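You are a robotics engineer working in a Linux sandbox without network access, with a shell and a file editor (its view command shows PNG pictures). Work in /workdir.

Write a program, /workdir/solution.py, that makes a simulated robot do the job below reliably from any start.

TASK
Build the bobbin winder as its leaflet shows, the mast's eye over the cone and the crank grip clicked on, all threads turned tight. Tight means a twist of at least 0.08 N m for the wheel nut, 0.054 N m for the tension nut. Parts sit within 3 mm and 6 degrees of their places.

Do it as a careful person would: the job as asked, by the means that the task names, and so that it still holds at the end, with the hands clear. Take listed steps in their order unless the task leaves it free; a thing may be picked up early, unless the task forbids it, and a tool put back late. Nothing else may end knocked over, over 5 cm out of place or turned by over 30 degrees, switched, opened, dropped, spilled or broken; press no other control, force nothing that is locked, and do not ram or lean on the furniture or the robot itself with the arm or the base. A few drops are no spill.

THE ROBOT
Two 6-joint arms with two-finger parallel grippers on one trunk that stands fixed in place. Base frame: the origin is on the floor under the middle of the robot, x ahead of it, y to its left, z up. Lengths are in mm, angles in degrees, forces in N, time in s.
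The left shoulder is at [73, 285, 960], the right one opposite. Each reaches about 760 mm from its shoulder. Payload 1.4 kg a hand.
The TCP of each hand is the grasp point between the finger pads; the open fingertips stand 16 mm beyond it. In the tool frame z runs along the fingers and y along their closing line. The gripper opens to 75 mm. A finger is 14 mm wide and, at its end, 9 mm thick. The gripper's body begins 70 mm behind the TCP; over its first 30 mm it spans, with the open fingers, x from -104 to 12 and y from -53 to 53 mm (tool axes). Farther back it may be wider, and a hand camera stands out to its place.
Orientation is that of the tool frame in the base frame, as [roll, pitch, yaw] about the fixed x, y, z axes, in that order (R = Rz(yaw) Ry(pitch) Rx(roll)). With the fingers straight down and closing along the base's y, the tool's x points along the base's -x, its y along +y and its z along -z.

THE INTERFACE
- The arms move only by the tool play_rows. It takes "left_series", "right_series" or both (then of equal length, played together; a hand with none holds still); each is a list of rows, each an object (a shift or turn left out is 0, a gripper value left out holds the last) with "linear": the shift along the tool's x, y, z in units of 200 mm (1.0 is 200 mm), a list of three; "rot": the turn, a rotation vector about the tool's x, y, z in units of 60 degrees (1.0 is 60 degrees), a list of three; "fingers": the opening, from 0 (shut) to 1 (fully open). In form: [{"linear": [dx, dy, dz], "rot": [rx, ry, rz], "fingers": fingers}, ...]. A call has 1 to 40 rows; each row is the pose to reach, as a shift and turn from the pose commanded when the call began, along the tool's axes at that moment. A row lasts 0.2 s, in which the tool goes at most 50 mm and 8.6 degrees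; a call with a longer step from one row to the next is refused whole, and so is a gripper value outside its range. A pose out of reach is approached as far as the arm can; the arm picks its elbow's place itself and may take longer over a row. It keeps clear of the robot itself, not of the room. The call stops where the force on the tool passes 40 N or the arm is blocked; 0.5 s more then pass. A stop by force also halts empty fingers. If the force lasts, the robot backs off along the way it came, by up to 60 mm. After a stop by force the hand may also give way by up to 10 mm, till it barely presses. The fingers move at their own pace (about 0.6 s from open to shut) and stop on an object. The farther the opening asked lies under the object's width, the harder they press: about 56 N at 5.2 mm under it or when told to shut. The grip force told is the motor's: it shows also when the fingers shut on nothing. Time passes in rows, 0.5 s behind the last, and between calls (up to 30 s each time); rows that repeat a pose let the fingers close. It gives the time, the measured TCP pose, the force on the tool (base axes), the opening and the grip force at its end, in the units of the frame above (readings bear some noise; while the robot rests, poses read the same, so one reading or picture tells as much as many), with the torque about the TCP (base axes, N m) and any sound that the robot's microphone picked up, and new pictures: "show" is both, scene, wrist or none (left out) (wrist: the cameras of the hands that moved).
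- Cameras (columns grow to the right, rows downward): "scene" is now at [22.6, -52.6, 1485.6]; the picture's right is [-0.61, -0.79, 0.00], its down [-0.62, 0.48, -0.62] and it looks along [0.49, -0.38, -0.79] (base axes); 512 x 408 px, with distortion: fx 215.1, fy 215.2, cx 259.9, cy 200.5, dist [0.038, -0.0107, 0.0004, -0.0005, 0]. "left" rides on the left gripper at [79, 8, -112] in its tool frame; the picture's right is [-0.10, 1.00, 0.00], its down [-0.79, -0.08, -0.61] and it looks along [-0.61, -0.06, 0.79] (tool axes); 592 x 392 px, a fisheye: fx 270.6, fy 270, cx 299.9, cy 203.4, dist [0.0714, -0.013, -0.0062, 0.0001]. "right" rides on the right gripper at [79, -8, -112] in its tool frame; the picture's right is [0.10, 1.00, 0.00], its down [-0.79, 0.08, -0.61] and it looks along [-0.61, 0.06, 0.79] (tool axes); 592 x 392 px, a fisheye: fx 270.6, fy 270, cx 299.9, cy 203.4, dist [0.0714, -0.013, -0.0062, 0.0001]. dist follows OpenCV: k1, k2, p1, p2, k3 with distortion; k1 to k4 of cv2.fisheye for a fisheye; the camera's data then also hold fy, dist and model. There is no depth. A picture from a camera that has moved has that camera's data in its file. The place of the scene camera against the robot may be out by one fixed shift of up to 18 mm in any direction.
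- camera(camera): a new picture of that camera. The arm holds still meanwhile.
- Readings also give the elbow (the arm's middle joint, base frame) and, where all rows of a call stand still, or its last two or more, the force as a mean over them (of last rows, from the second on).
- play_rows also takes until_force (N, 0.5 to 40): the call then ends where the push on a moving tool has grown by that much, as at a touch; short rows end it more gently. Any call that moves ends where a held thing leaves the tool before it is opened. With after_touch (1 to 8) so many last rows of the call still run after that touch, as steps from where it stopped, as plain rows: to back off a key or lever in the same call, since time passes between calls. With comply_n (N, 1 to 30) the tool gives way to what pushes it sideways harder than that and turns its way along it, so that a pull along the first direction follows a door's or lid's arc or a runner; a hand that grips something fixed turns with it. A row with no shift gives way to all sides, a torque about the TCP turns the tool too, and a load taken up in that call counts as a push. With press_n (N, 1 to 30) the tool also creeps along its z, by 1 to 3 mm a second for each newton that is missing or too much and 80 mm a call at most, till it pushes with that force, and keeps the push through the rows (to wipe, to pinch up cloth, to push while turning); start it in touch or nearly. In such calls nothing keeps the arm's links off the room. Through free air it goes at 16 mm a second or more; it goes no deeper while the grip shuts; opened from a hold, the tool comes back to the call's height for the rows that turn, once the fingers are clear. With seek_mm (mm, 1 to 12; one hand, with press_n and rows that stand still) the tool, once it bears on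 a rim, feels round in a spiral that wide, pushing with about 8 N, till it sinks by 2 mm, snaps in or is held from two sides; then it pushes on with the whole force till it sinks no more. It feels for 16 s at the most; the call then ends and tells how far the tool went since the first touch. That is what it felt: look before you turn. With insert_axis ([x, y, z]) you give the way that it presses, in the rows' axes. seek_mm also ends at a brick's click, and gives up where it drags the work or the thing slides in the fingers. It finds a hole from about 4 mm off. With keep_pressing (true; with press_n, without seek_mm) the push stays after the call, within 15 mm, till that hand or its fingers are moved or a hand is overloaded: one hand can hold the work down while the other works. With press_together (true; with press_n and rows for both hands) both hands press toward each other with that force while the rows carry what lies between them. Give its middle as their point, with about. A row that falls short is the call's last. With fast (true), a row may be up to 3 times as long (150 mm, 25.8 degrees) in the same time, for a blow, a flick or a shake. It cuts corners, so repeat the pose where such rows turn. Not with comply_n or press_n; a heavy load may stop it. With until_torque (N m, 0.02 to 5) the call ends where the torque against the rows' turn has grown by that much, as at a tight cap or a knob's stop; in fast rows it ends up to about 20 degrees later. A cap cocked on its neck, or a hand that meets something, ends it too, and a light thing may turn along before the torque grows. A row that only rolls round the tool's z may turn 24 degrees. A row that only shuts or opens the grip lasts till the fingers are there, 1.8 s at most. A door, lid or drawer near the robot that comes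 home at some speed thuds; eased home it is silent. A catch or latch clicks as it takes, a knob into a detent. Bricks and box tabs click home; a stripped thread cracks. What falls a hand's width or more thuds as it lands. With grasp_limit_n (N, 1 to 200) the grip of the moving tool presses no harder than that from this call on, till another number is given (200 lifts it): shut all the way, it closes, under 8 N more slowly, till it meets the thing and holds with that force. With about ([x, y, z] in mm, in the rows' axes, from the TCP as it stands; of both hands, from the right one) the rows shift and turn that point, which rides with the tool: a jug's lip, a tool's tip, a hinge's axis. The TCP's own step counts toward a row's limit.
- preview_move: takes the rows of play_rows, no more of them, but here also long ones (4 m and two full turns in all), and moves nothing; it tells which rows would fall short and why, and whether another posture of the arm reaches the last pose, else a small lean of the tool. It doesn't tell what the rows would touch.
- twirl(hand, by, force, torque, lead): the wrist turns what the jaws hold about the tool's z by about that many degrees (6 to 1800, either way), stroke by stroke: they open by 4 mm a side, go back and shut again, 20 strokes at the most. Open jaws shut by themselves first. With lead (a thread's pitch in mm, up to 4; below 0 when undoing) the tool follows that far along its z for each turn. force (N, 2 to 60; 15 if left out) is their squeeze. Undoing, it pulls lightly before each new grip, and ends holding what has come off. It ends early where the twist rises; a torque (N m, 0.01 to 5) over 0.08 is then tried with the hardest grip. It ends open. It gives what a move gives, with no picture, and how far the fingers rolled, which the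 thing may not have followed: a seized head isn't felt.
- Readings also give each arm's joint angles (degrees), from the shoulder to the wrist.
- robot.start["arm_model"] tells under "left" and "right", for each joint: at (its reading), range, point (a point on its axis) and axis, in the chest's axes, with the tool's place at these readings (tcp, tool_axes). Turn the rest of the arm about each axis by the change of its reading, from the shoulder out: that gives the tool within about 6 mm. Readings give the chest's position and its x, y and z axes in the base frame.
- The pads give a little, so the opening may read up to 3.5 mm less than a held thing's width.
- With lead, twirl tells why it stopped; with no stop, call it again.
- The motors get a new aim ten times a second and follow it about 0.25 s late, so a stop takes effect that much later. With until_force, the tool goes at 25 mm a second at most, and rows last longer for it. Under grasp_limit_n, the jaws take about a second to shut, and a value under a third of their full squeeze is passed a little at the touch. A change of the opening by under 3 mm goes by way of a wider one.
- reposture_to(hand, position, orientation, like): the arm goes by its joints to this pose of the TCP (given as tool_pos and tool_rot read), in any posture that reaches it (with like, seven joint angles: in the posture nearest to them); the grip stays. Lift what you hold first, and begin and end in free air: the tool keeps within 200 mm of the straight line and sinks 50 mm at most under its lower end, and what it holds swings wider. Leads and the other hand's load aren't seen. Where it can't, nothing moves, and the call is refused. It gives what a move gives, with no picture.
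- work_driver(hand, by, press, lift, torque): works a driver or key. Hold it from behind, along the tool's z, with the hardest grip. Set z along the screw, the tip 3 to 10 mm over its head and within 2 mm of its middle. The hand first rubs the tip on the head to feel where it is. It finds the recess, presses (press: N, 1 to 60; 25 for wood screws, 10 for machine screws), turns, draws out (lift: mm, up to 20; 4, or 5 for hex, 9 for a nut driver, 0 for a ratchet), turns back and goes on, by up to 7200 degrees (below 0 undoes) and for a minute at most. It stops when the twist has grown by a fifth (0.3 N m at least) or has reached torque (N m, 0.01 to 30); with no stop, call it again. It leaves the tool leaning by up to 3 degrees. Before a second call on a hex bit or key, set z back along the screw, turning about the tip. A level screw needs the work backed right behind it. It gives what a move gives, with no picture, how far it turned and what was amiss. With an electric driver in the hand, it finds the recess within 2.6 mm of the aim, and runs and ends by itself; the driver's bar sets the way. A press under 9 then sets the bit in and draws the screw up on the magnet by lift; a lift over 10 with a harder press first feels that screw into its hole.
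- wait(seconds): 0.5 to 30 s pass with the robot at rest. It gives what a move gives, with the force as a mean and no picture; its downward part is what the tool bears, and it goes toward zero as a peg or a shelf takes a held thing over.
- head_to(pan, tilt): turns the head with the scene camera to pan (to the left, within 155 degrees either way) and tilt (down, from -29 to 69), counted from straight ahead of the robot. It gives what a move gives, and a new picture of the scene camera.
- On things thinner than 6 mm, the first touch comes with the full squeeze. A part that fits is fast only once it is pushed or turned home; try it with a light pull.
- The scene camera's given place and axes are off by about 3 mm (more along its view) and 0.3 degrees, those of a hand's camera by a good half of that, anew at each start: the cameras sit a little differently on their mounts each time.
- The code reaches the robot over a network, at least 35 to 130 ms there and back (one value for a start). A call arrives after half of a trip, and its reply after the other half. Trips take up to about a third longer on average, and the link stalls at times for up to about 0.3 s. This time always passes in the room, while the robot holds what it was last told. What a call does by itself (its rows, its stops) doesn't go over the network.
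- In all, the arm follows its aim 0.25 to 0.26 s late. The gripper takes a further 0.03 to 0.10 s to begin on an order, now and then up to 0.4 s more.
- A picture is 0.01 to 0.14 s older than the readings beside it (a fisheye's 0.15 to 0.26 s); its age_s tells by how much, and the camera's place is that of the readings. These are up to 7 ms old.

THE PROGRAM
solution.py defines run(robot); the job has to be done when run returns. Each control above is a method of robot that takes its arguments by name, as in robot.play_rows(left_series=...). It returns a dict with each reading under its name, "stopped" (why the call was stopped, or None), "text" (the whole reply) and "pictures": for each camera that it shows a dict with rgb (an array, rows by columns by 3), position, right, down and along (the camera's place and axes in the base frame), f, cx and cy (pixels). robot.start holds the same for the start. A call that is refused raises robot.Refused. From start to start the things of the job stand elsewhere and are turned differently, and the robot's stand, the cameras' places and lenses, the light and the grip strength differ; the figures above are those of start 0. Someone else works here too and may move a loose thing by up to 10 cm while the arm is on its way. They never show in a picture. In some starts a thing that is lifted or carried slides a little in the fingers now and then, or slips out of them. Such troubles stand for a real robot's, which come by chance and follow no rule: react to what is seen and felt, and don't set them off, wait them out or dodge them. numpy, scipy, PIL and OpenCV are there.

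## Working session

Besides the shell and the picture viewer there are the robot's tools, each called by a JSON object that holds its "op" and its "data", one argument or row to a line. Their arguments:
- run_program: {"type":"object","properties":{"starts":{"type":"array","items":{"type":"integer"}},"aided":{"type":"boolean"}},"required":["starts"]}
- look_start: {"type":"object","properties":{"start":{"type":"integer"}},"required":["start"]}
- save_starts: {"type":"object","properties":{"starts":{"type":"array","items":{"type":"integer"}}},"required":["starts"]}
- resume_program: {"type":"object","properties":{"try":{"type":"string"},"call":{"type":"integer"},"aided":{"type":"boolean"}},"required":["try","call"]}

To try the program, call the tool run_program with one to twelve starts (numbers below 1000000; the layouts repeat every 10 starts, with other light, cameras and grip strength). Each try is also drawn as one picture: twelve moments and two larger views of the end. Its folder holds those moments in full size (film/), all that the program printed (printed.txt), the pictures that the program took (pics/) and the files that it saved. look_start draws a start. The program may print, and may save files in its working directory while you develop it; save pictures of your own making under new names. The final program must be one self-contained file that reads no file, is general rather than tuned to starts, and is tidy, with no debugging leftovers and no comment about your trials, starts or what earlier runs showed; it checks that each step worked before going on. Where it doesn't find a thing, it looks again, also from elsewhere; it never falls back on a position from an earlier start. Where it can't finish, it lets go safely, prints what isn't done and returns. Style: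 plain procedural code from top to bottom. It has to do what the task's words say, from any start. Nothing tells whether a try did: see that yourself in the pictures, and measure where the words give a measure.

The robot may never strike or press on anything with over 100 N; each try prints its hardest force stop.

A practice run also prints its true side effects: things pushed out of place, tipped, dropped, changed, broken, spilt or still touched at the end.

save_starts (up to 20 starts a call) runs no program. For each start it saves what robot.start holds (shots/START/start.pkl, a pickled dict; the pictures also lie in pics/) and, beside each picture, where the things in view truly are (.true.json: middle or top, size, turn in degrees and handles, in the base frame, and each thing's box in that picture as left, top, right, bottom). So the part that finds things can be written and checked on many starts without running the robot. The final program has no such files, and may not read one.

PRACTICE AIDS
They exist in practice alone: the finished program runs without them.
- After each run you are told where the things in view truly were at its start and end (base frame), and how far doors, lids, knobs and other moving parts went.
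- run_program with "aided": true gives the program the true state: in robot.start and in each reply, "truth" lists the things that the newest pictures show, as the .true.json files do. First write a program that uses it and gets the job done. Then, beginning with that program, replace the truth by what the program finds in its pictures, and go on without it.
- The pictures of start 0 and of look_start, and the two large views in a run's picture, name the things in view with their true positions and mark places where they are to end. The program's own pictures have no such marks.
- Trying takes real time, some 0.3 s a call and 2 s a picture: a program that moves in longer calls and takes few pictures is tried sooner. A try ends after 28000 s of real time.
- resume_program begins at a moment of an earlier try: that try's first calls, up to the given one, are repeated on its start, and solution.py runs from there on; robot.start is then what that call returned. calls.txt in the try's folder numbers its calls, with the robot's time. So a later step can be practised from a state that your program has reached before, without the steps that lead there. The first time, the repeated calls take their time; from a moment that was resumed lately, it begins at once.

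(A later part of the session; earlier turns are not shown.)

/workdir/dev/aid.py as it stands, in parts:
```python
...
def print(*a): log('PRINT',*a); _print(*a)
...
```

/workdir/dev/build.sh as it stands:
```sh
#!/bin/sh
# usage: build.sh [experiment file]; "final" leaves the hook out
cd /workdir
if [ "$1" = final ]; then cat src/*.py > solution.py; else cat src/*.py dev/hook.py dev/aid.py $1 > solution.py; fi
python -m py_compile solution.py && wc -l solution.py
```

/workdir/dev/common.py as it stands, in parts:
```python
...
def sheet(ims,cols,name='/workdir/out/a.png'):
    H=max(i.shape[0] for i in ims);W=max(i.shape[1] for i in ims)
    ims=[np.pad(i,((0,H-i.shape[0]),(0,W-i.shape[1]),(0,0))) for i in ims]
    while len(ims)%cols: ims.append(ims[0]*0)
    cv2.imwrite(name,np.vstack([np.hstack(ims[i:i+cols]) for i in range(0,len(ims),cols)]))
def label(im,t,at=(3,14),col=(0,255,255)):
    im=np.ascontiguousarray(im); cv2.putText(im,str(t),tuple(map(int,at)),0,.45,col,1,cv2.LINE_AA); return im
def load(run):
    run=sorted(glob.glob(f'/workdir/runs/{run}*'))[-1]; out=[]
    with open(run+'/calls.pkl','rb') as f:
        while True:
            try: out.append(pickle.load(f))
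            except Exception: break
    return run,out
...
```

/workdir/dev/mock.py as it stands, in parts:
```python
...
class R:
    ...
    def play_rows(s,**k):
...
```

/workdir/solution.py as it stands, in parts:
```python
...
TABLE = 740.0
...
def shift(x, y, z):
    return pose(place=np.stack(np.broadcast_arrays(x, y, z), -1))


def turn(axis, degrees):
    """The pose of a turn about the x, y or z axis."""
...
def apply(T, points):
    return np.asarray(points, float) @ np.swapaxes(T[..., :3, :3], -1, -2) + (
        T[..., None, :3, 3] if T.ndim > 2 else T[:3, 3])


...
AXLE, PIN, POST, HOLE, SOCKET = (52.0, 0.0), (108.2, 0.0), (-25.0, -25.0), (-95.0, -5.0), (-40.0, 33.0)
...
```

View /workdir/runs/041_start247/film.png

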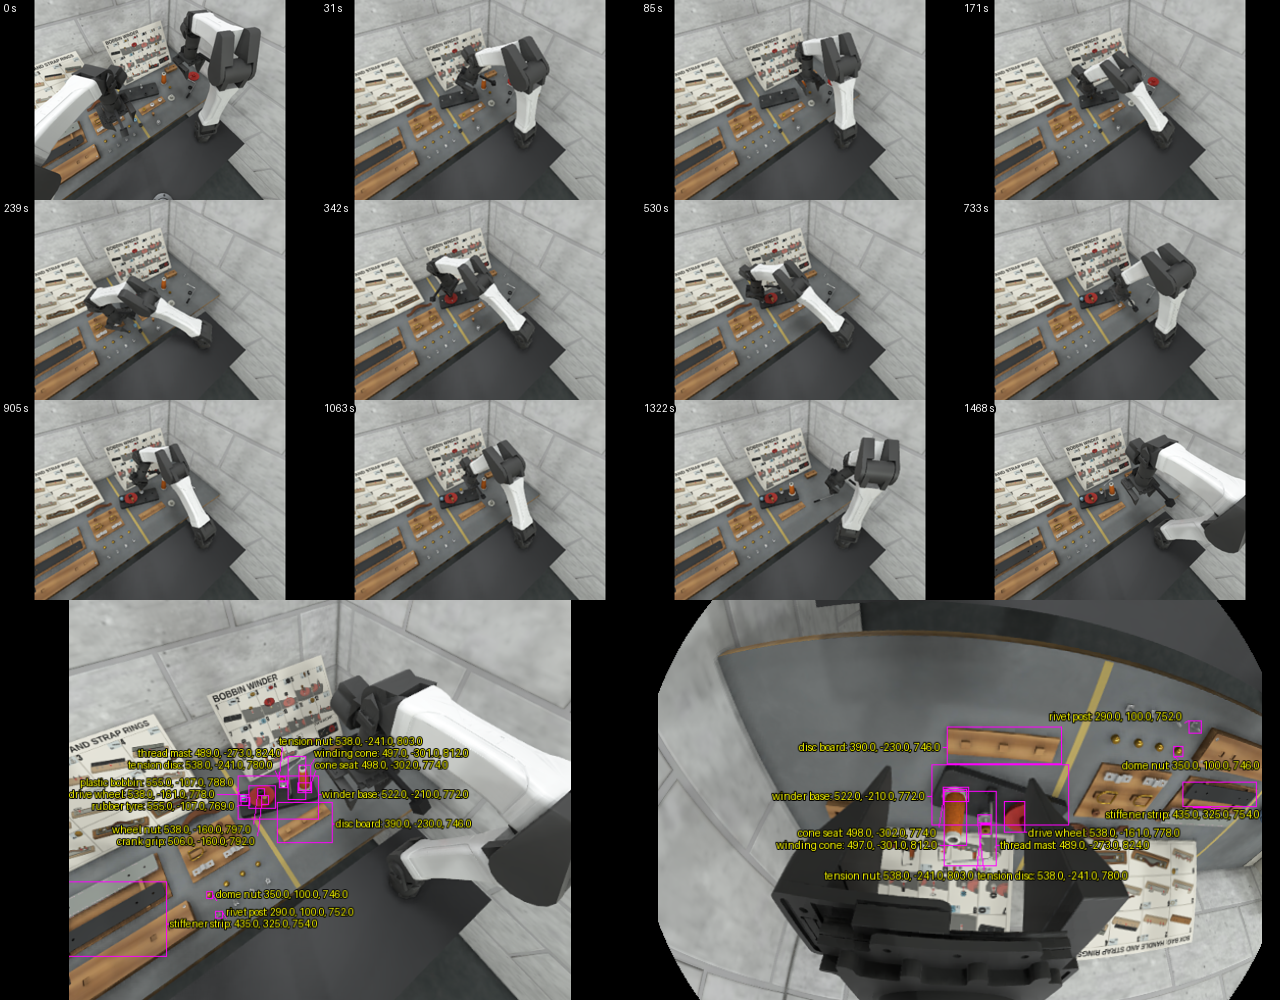

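```bash
cd /workdir; cat > dev/t34.py <<'E'
exec(open('/workdir/dev/common.py').read())
import json
# base x,y,yaw | wheel | spindle | tyre | bobbin | upper disc | seat | cone | mast x,y,yaw | wheel nut | grip | tension nut | wheel yaw
D={240:[(571,-241,-82),(578,-292),(586,-348),(586,-348),(586,-347),(543,-220),(553,-148),(552,-149),(573,-170,-82),(579,-292),(557,-268),(543,-220)],
241:[(465,166,-33),(508,137),(555,107),(555,107),(555,106),(431,159),(382,215),(383,214),(412,214,-33),(508,137),(480,152),(430,159)],
242:[(544,168,141),(504,201),(460,236),(460,237),(460,237),(580,172),(622,113),(621,114),(592,115,141),(504,201),(482,177),(579,172)],
243:[(486,-197,-90),(487,-249),(486,-305),(485,-305),(486,-304),(461,-172),(482,-102),(482,-103),(497,-127,-90),(486,-249),(455,-245),(461,-172)],
244:[(552,202,-48),(586,164),(624,123),(624,123),(625,123),(516,204),(485,269),(485,269),(514,262,-49),(587,164),(596,194),(516,204)],
245:[(486,178,-45),(523,141),(562,102),(562,102),(563,102),(451,178),(416,243),(416,243),(444,236,-45),(523,141),(529,173),(451,179)],
246:[(432,217,-50),(466,177),(502,135),(502,135),(501,135),(397,220),(367,287),(367,285),(396,279,-50),(466,177),(450,205),(397,220)],
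247:[(522,-210,72),(538,-161),(555,-107),(555,-107),(555,-107),(538,-241),(498,-302),(497,-301),(489,-273,72),(538,-160),(506,-160),(538,-241)],
248:[(523,51,-35),(565,21),(611,-11),(611,-11),(610,-11),(488,46),(443,102),(442,102),(472,101,-35),(566,21),(537,7),(488,45)],
249:[(563,168,135),(526,205),(487,244),(486,244),(487,244),(598,168),(633,104),(635,104),(604,109,135),(527,204),(503,183),(599,168)]}
want=[AXLE,PIN,PIN,PIN,POST,HOLE,HOLE,np.add(SOCKET,(-29,-20.5)),AXLE,None,POST]
print('start wheel spindle tyre bobbin disc seat cone mast wnut grip tnut | mast turn')
ims=[]
for s,d in D.items():
    B=shift(*d[0][:2],TABLE)@turn('z',d[0][2]); P=[apply(inv(B),(*p[:2],0))[:2] for p in d[1:]]
    print(s,np.array([norm(p-w) if w is not None else abs(norm(p-AXLE)-32) for p,w in zip(P,want)]).round(1),d[8][2]-d[0][2])
    best=[]
    for f in sorted(glob.glob(f'runs/041_start{s}/pics/*.json'),key=lambda f:int(os.path.basename(f).split('_')[0]))[-40:]:
        j=json.load(open(f))
        if 'scene' in f: continue
        R=np.array([j['right'],j['down'],j['along']]); v=apply(B,(*POST,45))+(15,15,0)-j['position']; c=R@v
        if c[2]<60: continue
        uv=cv2.fisheye.projectPoints(c.reshape(1,1,3),np.zeros(3),np.zeros(3),np.array([[j['f'],0,j['cx']],[0,j['fy'],j['cy']],[0,0,1.]]),np.array(j['dist'],float))[0].ravel()
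        slope=np.degrees(np.arcsin(-v[2]/norm(v)))
        if 60<uv[0]<530 and 55<uv[1]<175: best.append((norm(v)+3*abs(slope-30),f,uv,norm(v)))
    _,f,uv,dist=min(best,key=lambda b:b[0]); h=62*270/dist; sc=150/h
    im=cv2.warpAffine(cv2.imread(f[:-5]+'.png'),np.array([[sc,0,150-sc*uv[0]],[0,sc,150-sc*uv[1]]]),(300,300),flags=cv2.INTER_CUBIC)
    ims.append(label((255*(im[::-1,::-1]/255.)**.7).astype(np.uint8),f'{s} {os.path.basename(f)[:-5]}'))
sheet(ims,5)
E
python dev/t34.py; echo; echo "torque stops, same tightening code, logged runs:"; for r in runs/038_start1{70,73,90,91,92,94}; do echo $r $(grep "stroke" $r/log.txt | grep STOP | awk '{printf "%s(at %s deg) ", $6, $4}'); done; diff <(sed -n '/^def tighten/,/^def likeliest/p' out/src_038pre/h_handle.py) <(sed -n '/^def tighten/,/^def likeliest/p' solution.py) && echo "tighten unchanged"; cat runs/041_start24*/printed.txt | grep -cE "Not done|tight|felt to go|parked|clear"
```

```text
start wheel spindle tyre bobbin disc seat cone mast wnut grip tnut | mast turn
240 [0.5 0.2 0.2 1.1 0.4 0.4 1.6 1.2 0.9 0.4 0.4] 0
241 [0.9 0.7 0.7 1.3 0.7 1.6 0.6 1.9 0.9 0.  0.5] 0
242 [0.5 0.1 0.9 0.9 0.9 1.4 1.9 2.2 0.5 0.1 0.3] 0
243 [1.  0.2 1.  1.2 0.  1.  1.4 1.8 0.  0.7 0. ] 0
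244 [1.  1.5 1.5 1.5 0.7 0.4 0.4 1.2 0.7 0.  0.7] -1
245 [0.3 0.7 0.7 0.7 0.4 1.5 1.5 2.1 0.3 0.4 1.1] 0
246 [0.6 1.  1.  1.  0.2 0.5 1.6 1.7 0.6 0.2 0.2] 0
247 [0.5 0.4 0.4 0.4 0.5 0.6 1.  1.3 0.5 0.1 0.5] 0
248 [0.6 0.6 0.6 1.6 1.2 0.9 0.7 1.7 0.4 0.1 0.2] 0
249 [0.3 0.7 0.7 0.7 0.4 0.8 1.3 1.7 1.1 0.2 0.6] 0

torque stops, same tightening code, logged runs:
runs/038_start170 -0.13(at 79 deg) -0.15(at 2 deg) -0.07(at 25 deg) -0.04(at 25 deg)
runs/038_start173 -0.11(at 134 deg) -0.11(at 5 deg) -0.03(at 28 deg) -0.09(at 3 deg)
runs/038_start190 -0.04(at 81 deg) -0.06(at 1 deg) -0.04(at 152 deg) -0.09(at 16 deg)
runs/038_start191 -0.06(at 124 deg) -0.15(at 2 deg) -0.06(at 151 deg) -0.05(at 16 deg)
runs/038_start192 -0.16(at 102 deg) -0.17(at 2 deg) -0.1(at 74 deg) -0.1(at 4 deg)
runs/038_start194 -0.09(at 97 deg) -0.17(at 6 deg) -0.06(at 6 deg) -0.08(at 5 deg)
tighten unchanged
0
```

View /workdir/out/a.png

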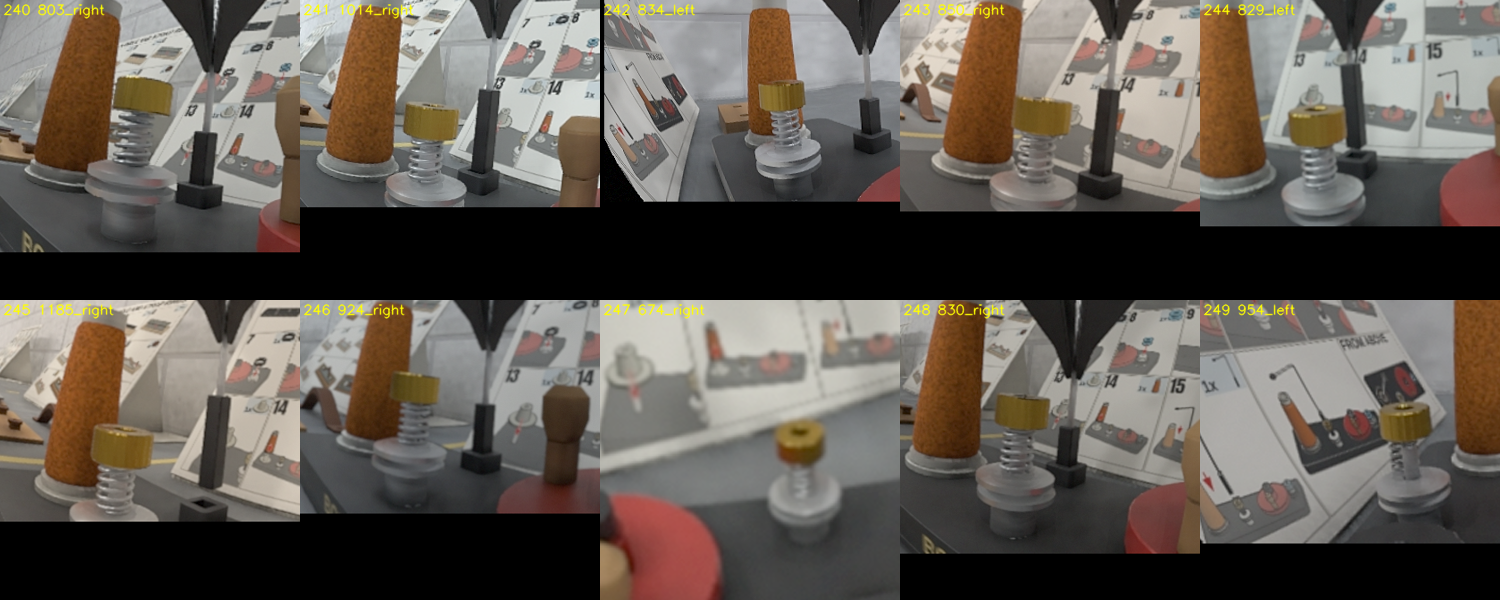

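```bash
cd /workdir; for r in 170 190; do grep -E "pick (wheel nut|tension nut)|stroke" -A1 runs/038_start$r/log.txt | grep -E "pick (wheel nut|tension nut)|STOP|touch" | cut -c1-110; echo; done; python - <<'E'
exec(open('/workdir/dev/common.py').read())
run,L=load('038_start170')
for e in L:
    if e[0]=='call' and 'until_torque' in e[3] and e[4]['stopped']: print(e[1],e[3]['until_torque'],e[4]['stopped'])
E
```

```text
[135 264]  pick wheel nut right tilt 25 at [-3.  2. 19.]
[163 316]   touch [ 1.  -0.2 -0.4] true [ 0.5 -0.3 -0.5  0. ] slip [-0.4  0.1 -0.6] sc 0.63 0.75
[218 483]   stroke 79 M -0.13 w 19.3 z -5.4 STOP
[222 489]   stroke 2 M -0.15 w 20.5 z -7.02 STOP
[223 489]   touch [ 0.5 -0.1 -4.9] true [ 0.5 -0.3 -5.5  0. ] slip [ 0.3 -0.1  0.3] sc 0.66 0.64
[470 958]  pick tension nut right tilt 10 at [-1. -1. 19.]
[489 995]   touch [ 1.2  0.2 -1.7] true [ 0.3  0.2 -0.2  0. ] slip [-0.4 -0.5 -0.5] sc 0.66 0.73
[544 1164]   stroke 25 M -0.07 w 16.0 z -6.33 STOP
[548 1171]   stroke 25 M -0.04 w 16.0 z -7.22 STOP
[549 1171]   touch [-0.1 -0.2 -5.9] true [ 0.3  0.2 -6.2  0. ] slip [-0.2 -0.2 -0.1] sc 0.69 0.88

[143 312]  pick wheel nut right tilt 30 at [-3.  3. 19.]
[163 355]   touch [ 1.2  0.3 -0.7] true [-0.5 -0.2 -0.5  0. ] slip [0.1 0.1 0.1] sc 0.72 0.68
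[218 523]   stroke 81 M -0.04 w 19.5 z -5.0 STOP
[222 529]   stroke 1 M -0.06 w 20.6 z -6.64 STOP
[223 529]   touch [-0.4  0.1 -5.8] true [-0.5 -0.2 -5.5  0. ] slip [ 0.4 -0.1  0.5] sc 0.7 0.6
[496 1060]  pick tension nut right tilt 10 at [-1. -1. 19.]
[515 1098]   touch [ 0.  -0.3 -0.7] true [ 0.2 -0.8 -0.2  0. ] slip [0.9 0.7 1. ] sc 0.7 0.74
[566 1257]   stroke 152 M -0.04 w 15.6 z -3.78 STOP
[570 1266]   stroke 16 M -0.09 w 15.9 z -5.13 STOP
[571 1266]   touch [-0.3 -0.1 -5.7] true [ 0.2 -0.8 -6.2  0. ] slip [-0.8 -1.3 -1.2] sc 0.68 0.74

218 0.2 stopped in row 12 (right hand): the torque grew by the amount asked; the commanded pose is now the measured one
222 0.2 stopped in row 2 (right hand): the torque grew by the amount asked; the commanded pose is now the measured one
544 0.135 stopped in row 6 (right hand): the torque grew by the amount asked; the commanded pose is now the measured one
548 0.135 stopped in row 6 (right hand): the torque grew by the amount asked; the commanded pose is now the measured one
```

```bash
cd /workdir; cat > dev/t35.py <<'E'
exec(open('/workdir/dev/common.py').read())
import json
ims=[]
for s,b,n,k in ((249,(563,168,135),130,10),(247,(522,-210,72),110,5)):
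    B=shift(*b[:2],TABLE)@turn('z',b[2]); best=[]
    for f in sorted(glob.glob(f'runs/041_start{s}/pics/*.json'),key=lambda f:int(os.path.basename(f).split('_')[0]))[-2*n//2:]:
        j=json.load(open(f))
        if 'scene' in f: continue
        R=np.array([j['right'],j['down'],j['along']]); v=apply(B,(*POST,45))+(15,15,0)-j['position']; c=R@v
        if c[2]<60: continue
        uv=cv2.fisheye.projectPoints(c.reshape(1,1,3),np.zeros(3),np.zeros(3),np.array([[j['f'],0,j['cx']],[0,j['fy'],j['cy']],[0,0,1.]]),np.array(j['dist'],float))[0].ravel()
        if 50<uv[0]<540 and 35<uv[1]<200 and norm(v)<260: best.append((f,uv,norm(v)))
    for i in np.linspace(0,len(best)-1,k).astype(int):
        f,uv,dist=best[i]; h=50*270/dist; sc=150/h
        im=cv2.warpAffine(cv2.imread(f[:-5]+'.png'),np.array([[sc,0,150-sc*uv[0]],[0,sc,150-sc*uv[1]]]),(300,300),flags=cv2.INTER_CUBIC)
        ims.append(label((255*(im[::-1,::-1]/255.)**.8).astype(np.uint8),f'{s} {os.path.basename(f)[:-5]}'))
sheet(ims,5,'/workdir/out/b.png')
E
python dev/t35.py
cat > dev/twist_test.py <<'E'
import numpy as np
from scipy.spatial.transform import Rotation
open('/workdir/dev/build.sh').read()
def run(robot):
    def nuts():
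        r=robot.camera(camera='right'); return [(t['name'],t['yaw'],t['centre'][2]) for t in r['truth'] if t['name'] in ('wheel nut','tension nut','winder base')]
    print(nuts())
    for torque in (0.06,0.09,0.135,0.135,0.2):
        r=robot.wait(seconds=0.5); R=Rotation.from_euler('xyz',r['right_tool_rot'],degrees=True); down=R.inv().apply([0,0,-1.])
        rows=[{'rot':(down*1.0*k/60).tolist()} for k in range(1,16)]
        a=robot.play_rows(right_series=rows,about=[0,0,9],until_torque=torque)
        turned=np.degrees((Rotation.from_euler('xyz',a['right_tool_rot'],degrees=True)*R.inv()).as_rotvec()[2])
        print(torque,'hand',round(turned,1),(a['stopped'] or 'no stop')[:60],'M',a['right_moment'][2],[l for l in a['text'].splitlines() if 'heard' in l],nuts())
E
cp dev/twist_test.py solution.py
```

```text
(no output)
```

{"op": "resume_program", "data": {
  "try": "038_start170",
  "call": 549,
  "aided": true
}}

```text
start 170: the program ran to its end; ended at 1180 s after 16 calls; force stops 0; side effects: bw tension is still touched; picture: runs/042_start170/film.png
truly, at the start (base frame, mm): winder base middle [572.0, -241.0, 772.0], turned -82.0 degrees; thrust washer middle [402.0, -104.0, 755.0], turned -80.0 degrees; drive wheel middle [468.0, -608.0, 753.0], turned 116.0 degrees; winder spindle middle [496.0, -476.0, 758.0], turned 66.0 degrees; rubber tyre middle [407.0, -299.0, 744.0], turned -126.0 degrees; plastic bobbin middle [342.0, -234.0, 746.0], turned -16.0 degrees; tension disc middle [412.0, -163.0, 755.0], turned -80.0 degrees; tension disc middle [422.0, -222.0, 755.0], turned -80.0 degrees; tension spring middle [383.0, -387.0, 748.0], turned 47.0 degrees; cone rod middle [589.0, -444.0, 788.0], turned -81.0 degrees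; cone seat middle [356.0, -513.0, 754.0], turned 75.0 degrees; winding cone middle [280.0, -401.0, 788.0], turned 39.0 degrees; thread mast middle [524.0, -548.0, 748.0], turned 77.0 degrees; wheel nut middle [424.0, -436.0, 745.0], turned 25.0 degrees; crank grip middle [459.0, -349.0, 757.0], turned 119.0 degrees; tension nut middle [296.0, -256.0, 745.0], turned -93.0 degrees
truly, at the end (base frame, mm): winder base middle [572.0, -241.0, 772.0], turned -82.0 degrees; thrust washer middle [579.0, -292.0, 763.0], turned -103.0 degrees; drive wheel middle [579.0, -292.0, 778.0], turned -142.0 degrees; winder spindle middle [587.0, -347.0, 779.0], turned 23.0 degrees; rubber tyre middle [409.0, -300.0, 744.0], turned -129.0 degrees; plastic bobbin middle [587.0, -347.0, 788.0], turned -49.0 degrees; tension disc middle [543.0, -219.0, 780.0], turned -48.0 degrees; tension disc middle [543.0, -219.0, 775.0], turned -31.0 degrees; tension spring middle [567.0, -209.0, 768.0], turned 158.0 degrees; cone rod middle [589.0, -444.0, 788.0], turned -81.0 degrees; cone seat middle [356.0, -513.0, 754.0], turned 75.0 degrees; winding cone middle [280.0, -401.0, 788.0], turned 39.0 degrees; thread mast middle [524.0, -548.0, 748.0], turned 77.0 degrees; wheel nut middle [579.0, -292.0, 797.0], turned -82.0 degrees; crank grip middle [559.0, -267.0, 792.0], turned 90.0 degrees; tension nut middle [543.0, -220.0, 803.0], turned 32.0 degrees
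[('winder base', -82.0, 772.0), ('wheel nut', -82.0, 797.0), ('tension nut', 32.0, 803.0)]
0.06 hand -0.3 stopped in row 4 (right hand): the torque grew by the amount M 0.02 [] [('winder base', -82.0, 772.0), ('wheel nut', -82.0, 797.0), ('tension nut', 32.0, 803.0)]
0.09 hand 0.0 stopped in row 3 (right hand): the torque grew by the amount M -0.02 [] [('winder base', -82.0, 772.0), ('wheel nut', -82.0, 797.0), ('tension nut', 32.0, 803.0)]
0.135 hand -0.1 stopped in row 3 (right hand): the torque grew by the amount M -0.03 [] [('winder base', -82.0, 772.0), ('wheel nut', -82.0, 797.0), ('tension nut', 32.0, 803.0)]
0.135 hand -0.2 stopped in row 3 (right hand): the torque grew by the amount M -0.04 [] [('winder base', -82.0, 772.0), ('wheel nut', -82.0, 797.0), ('tension nut', 32.0, 803.0)]
0.2 hand -0.2 stopped in row 3 (right hand): the torque grew by the amount M 0.03 [] [('winder base', -82.0, 772.0), ('wheel nut', -82.0, 797.0), ('tension nut', 32.0, 803.0)]
```

{"op": "resume_program", "data": {
  "try": "038_start190",
  "call": 223,
  "aided": true
}}

```text
start 190: the program ran to its end; ended at 539 s after 16 calls; force stops 0; side effects: bw nut is still touched; picture: runs/043_start190/film.png
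truly, at the start (base frame, mm): winder base middle [572.0, -241.0, 772.0], turned -82.0 degrees; thrust washer middle [402.0, -104.0, 755.0], turned -80.0 degrees; drive wheel middle [468.0, -608.0, 753.0], turned 116.0 degrees; winder spindle middle [496.0, -476.0, 758.0], turned 66.0 degrees; rubber tyre middle [407.0, -299.0, 744.0], turned -126.0 degrees; plastic bobbin middle [342.0, -234.0, 746.0], turned -16.0 degrees; tension disc middle [412.0, -163.0, 755.0], turned -80.0 degrees; tension disc middle [422.0, -222.0, 755.0], turned -80.0 degrees; tension spring middle [383.0, -387.0, 748.0], turned 47.0 degrees; cone rod middle [589.0, -444.0, 788.0], turned -81.0 degrees; cone seat middle [356.0, -513.0, 754.0], turned 75.0 degrees; winding cone middle [280.0, -401.0, 788.0], turned 39.0 degrees; thread mast middle [524.0, -548.0, 748.0], turned 77.0 degrees; wheel nut middle [424.0, -436.0, 745.0], turned 25.0 degrees; crank grip middle [459.0, -349.0, 757.0], turned 119.0 degrees; tension nut middle [296.0, -256.0, 745.0], turned -93.0 degrees
truly, at the end (base frame, mm): winder base middle [572.0, -241.0, 772.0], turned -82.0 degrees; drive wheel middle [579.0, -292.0, 778.0], turned -145.0 degrees; winder spindle middle [496.0, -476.0, 758.0], turned 66.0 degrees; rubber tyre middle [407.0, -299.0, 744.0], turned -126.0 degrees; plastic bobbin middle [342.0, -234.0, 746.0], turned -16.0 degrees; tension disc middle [412.0, -163.0, 755.0], turned -80.0 degrees; tension disc middle [422.0, -222.0, 755.0], turned -80.0 degrees; tension spring middle [383.0, -387.0, 748.0], turned 47.0 degrees; cone rod middle [589.0, -444.0, 788.0], turned -81.0 degrees; cone seat middle [356.0, -513.0, 754.0], turned 75.0 degrees; winding cone middle [280.0, -401.0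, 788.0], turned 39.0 degrees; thread mast middle [524.0, -548.0, 748.0], turned 77.0 degrees; wheel nut middle [579.0, -292.0, 797.0], turned -74.0 degrees; crank grip middle [459.0, -349.0, 757.0], turned 119.0 degrees; tension nut middle [296.0, -256.0, 745.0], turned -93.0 degrees; leaflet middle [761.0, -270.0, 873.0], turned -88.0 degrees
[('winder base', -82.0, 772.0), ('wheel nut', -74.0, 797.0), ('tension nut', -93.0, 745.0)]
0.06 hand -0.4 stopped in row 3 (right hand): the torque grew by the amount M 0.1 [] [('winder base', -82.0, 772.0), ('wheel nut', -74.0, 797.0), ('tension nut', -93.0, 745.0)]
0.09 hand -0.2 stopped in row 3 (right hand): the torque grew by the amount M 0.03 [] [('winder base', -82.0, 772.0), ('wheel nut', -74.0, 797.0), ('tension nut', -93.0, 745.0)]
0.135 hand -0.3 stopped in row 3 (right hand): the torque grew by the amount M 0.03 [] [('winder base', -82.0, 772.0), ('wheel nut', -74.0, 797.0), ('tension nut', -93.0, 745.0)]
0.135 hand -0.6 stopped in row 3 (right hand): the torque grew by the amount M 0.1 [] [('winder base', -82.0, 772.0), ('wheel nut', -74.0, 797.0), ('tension nut', -93.0, 745.0)]
0.2 hand -1.2 stopped in row 4 (right hand): the torque grew by the amount M 0.08 [] [('winder base', -82.0, 772.0), ('wheel nut', -74.0, 797.0), ('tension nut', -93.0, 745.0)]
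```

```bash
cd /workdir; cp out/solution_041.py solution.py; cmp solution.py runs/041_start247/solution.py && echo "final restored"
```

```text
final restored
```

View /workdir/out/b.png

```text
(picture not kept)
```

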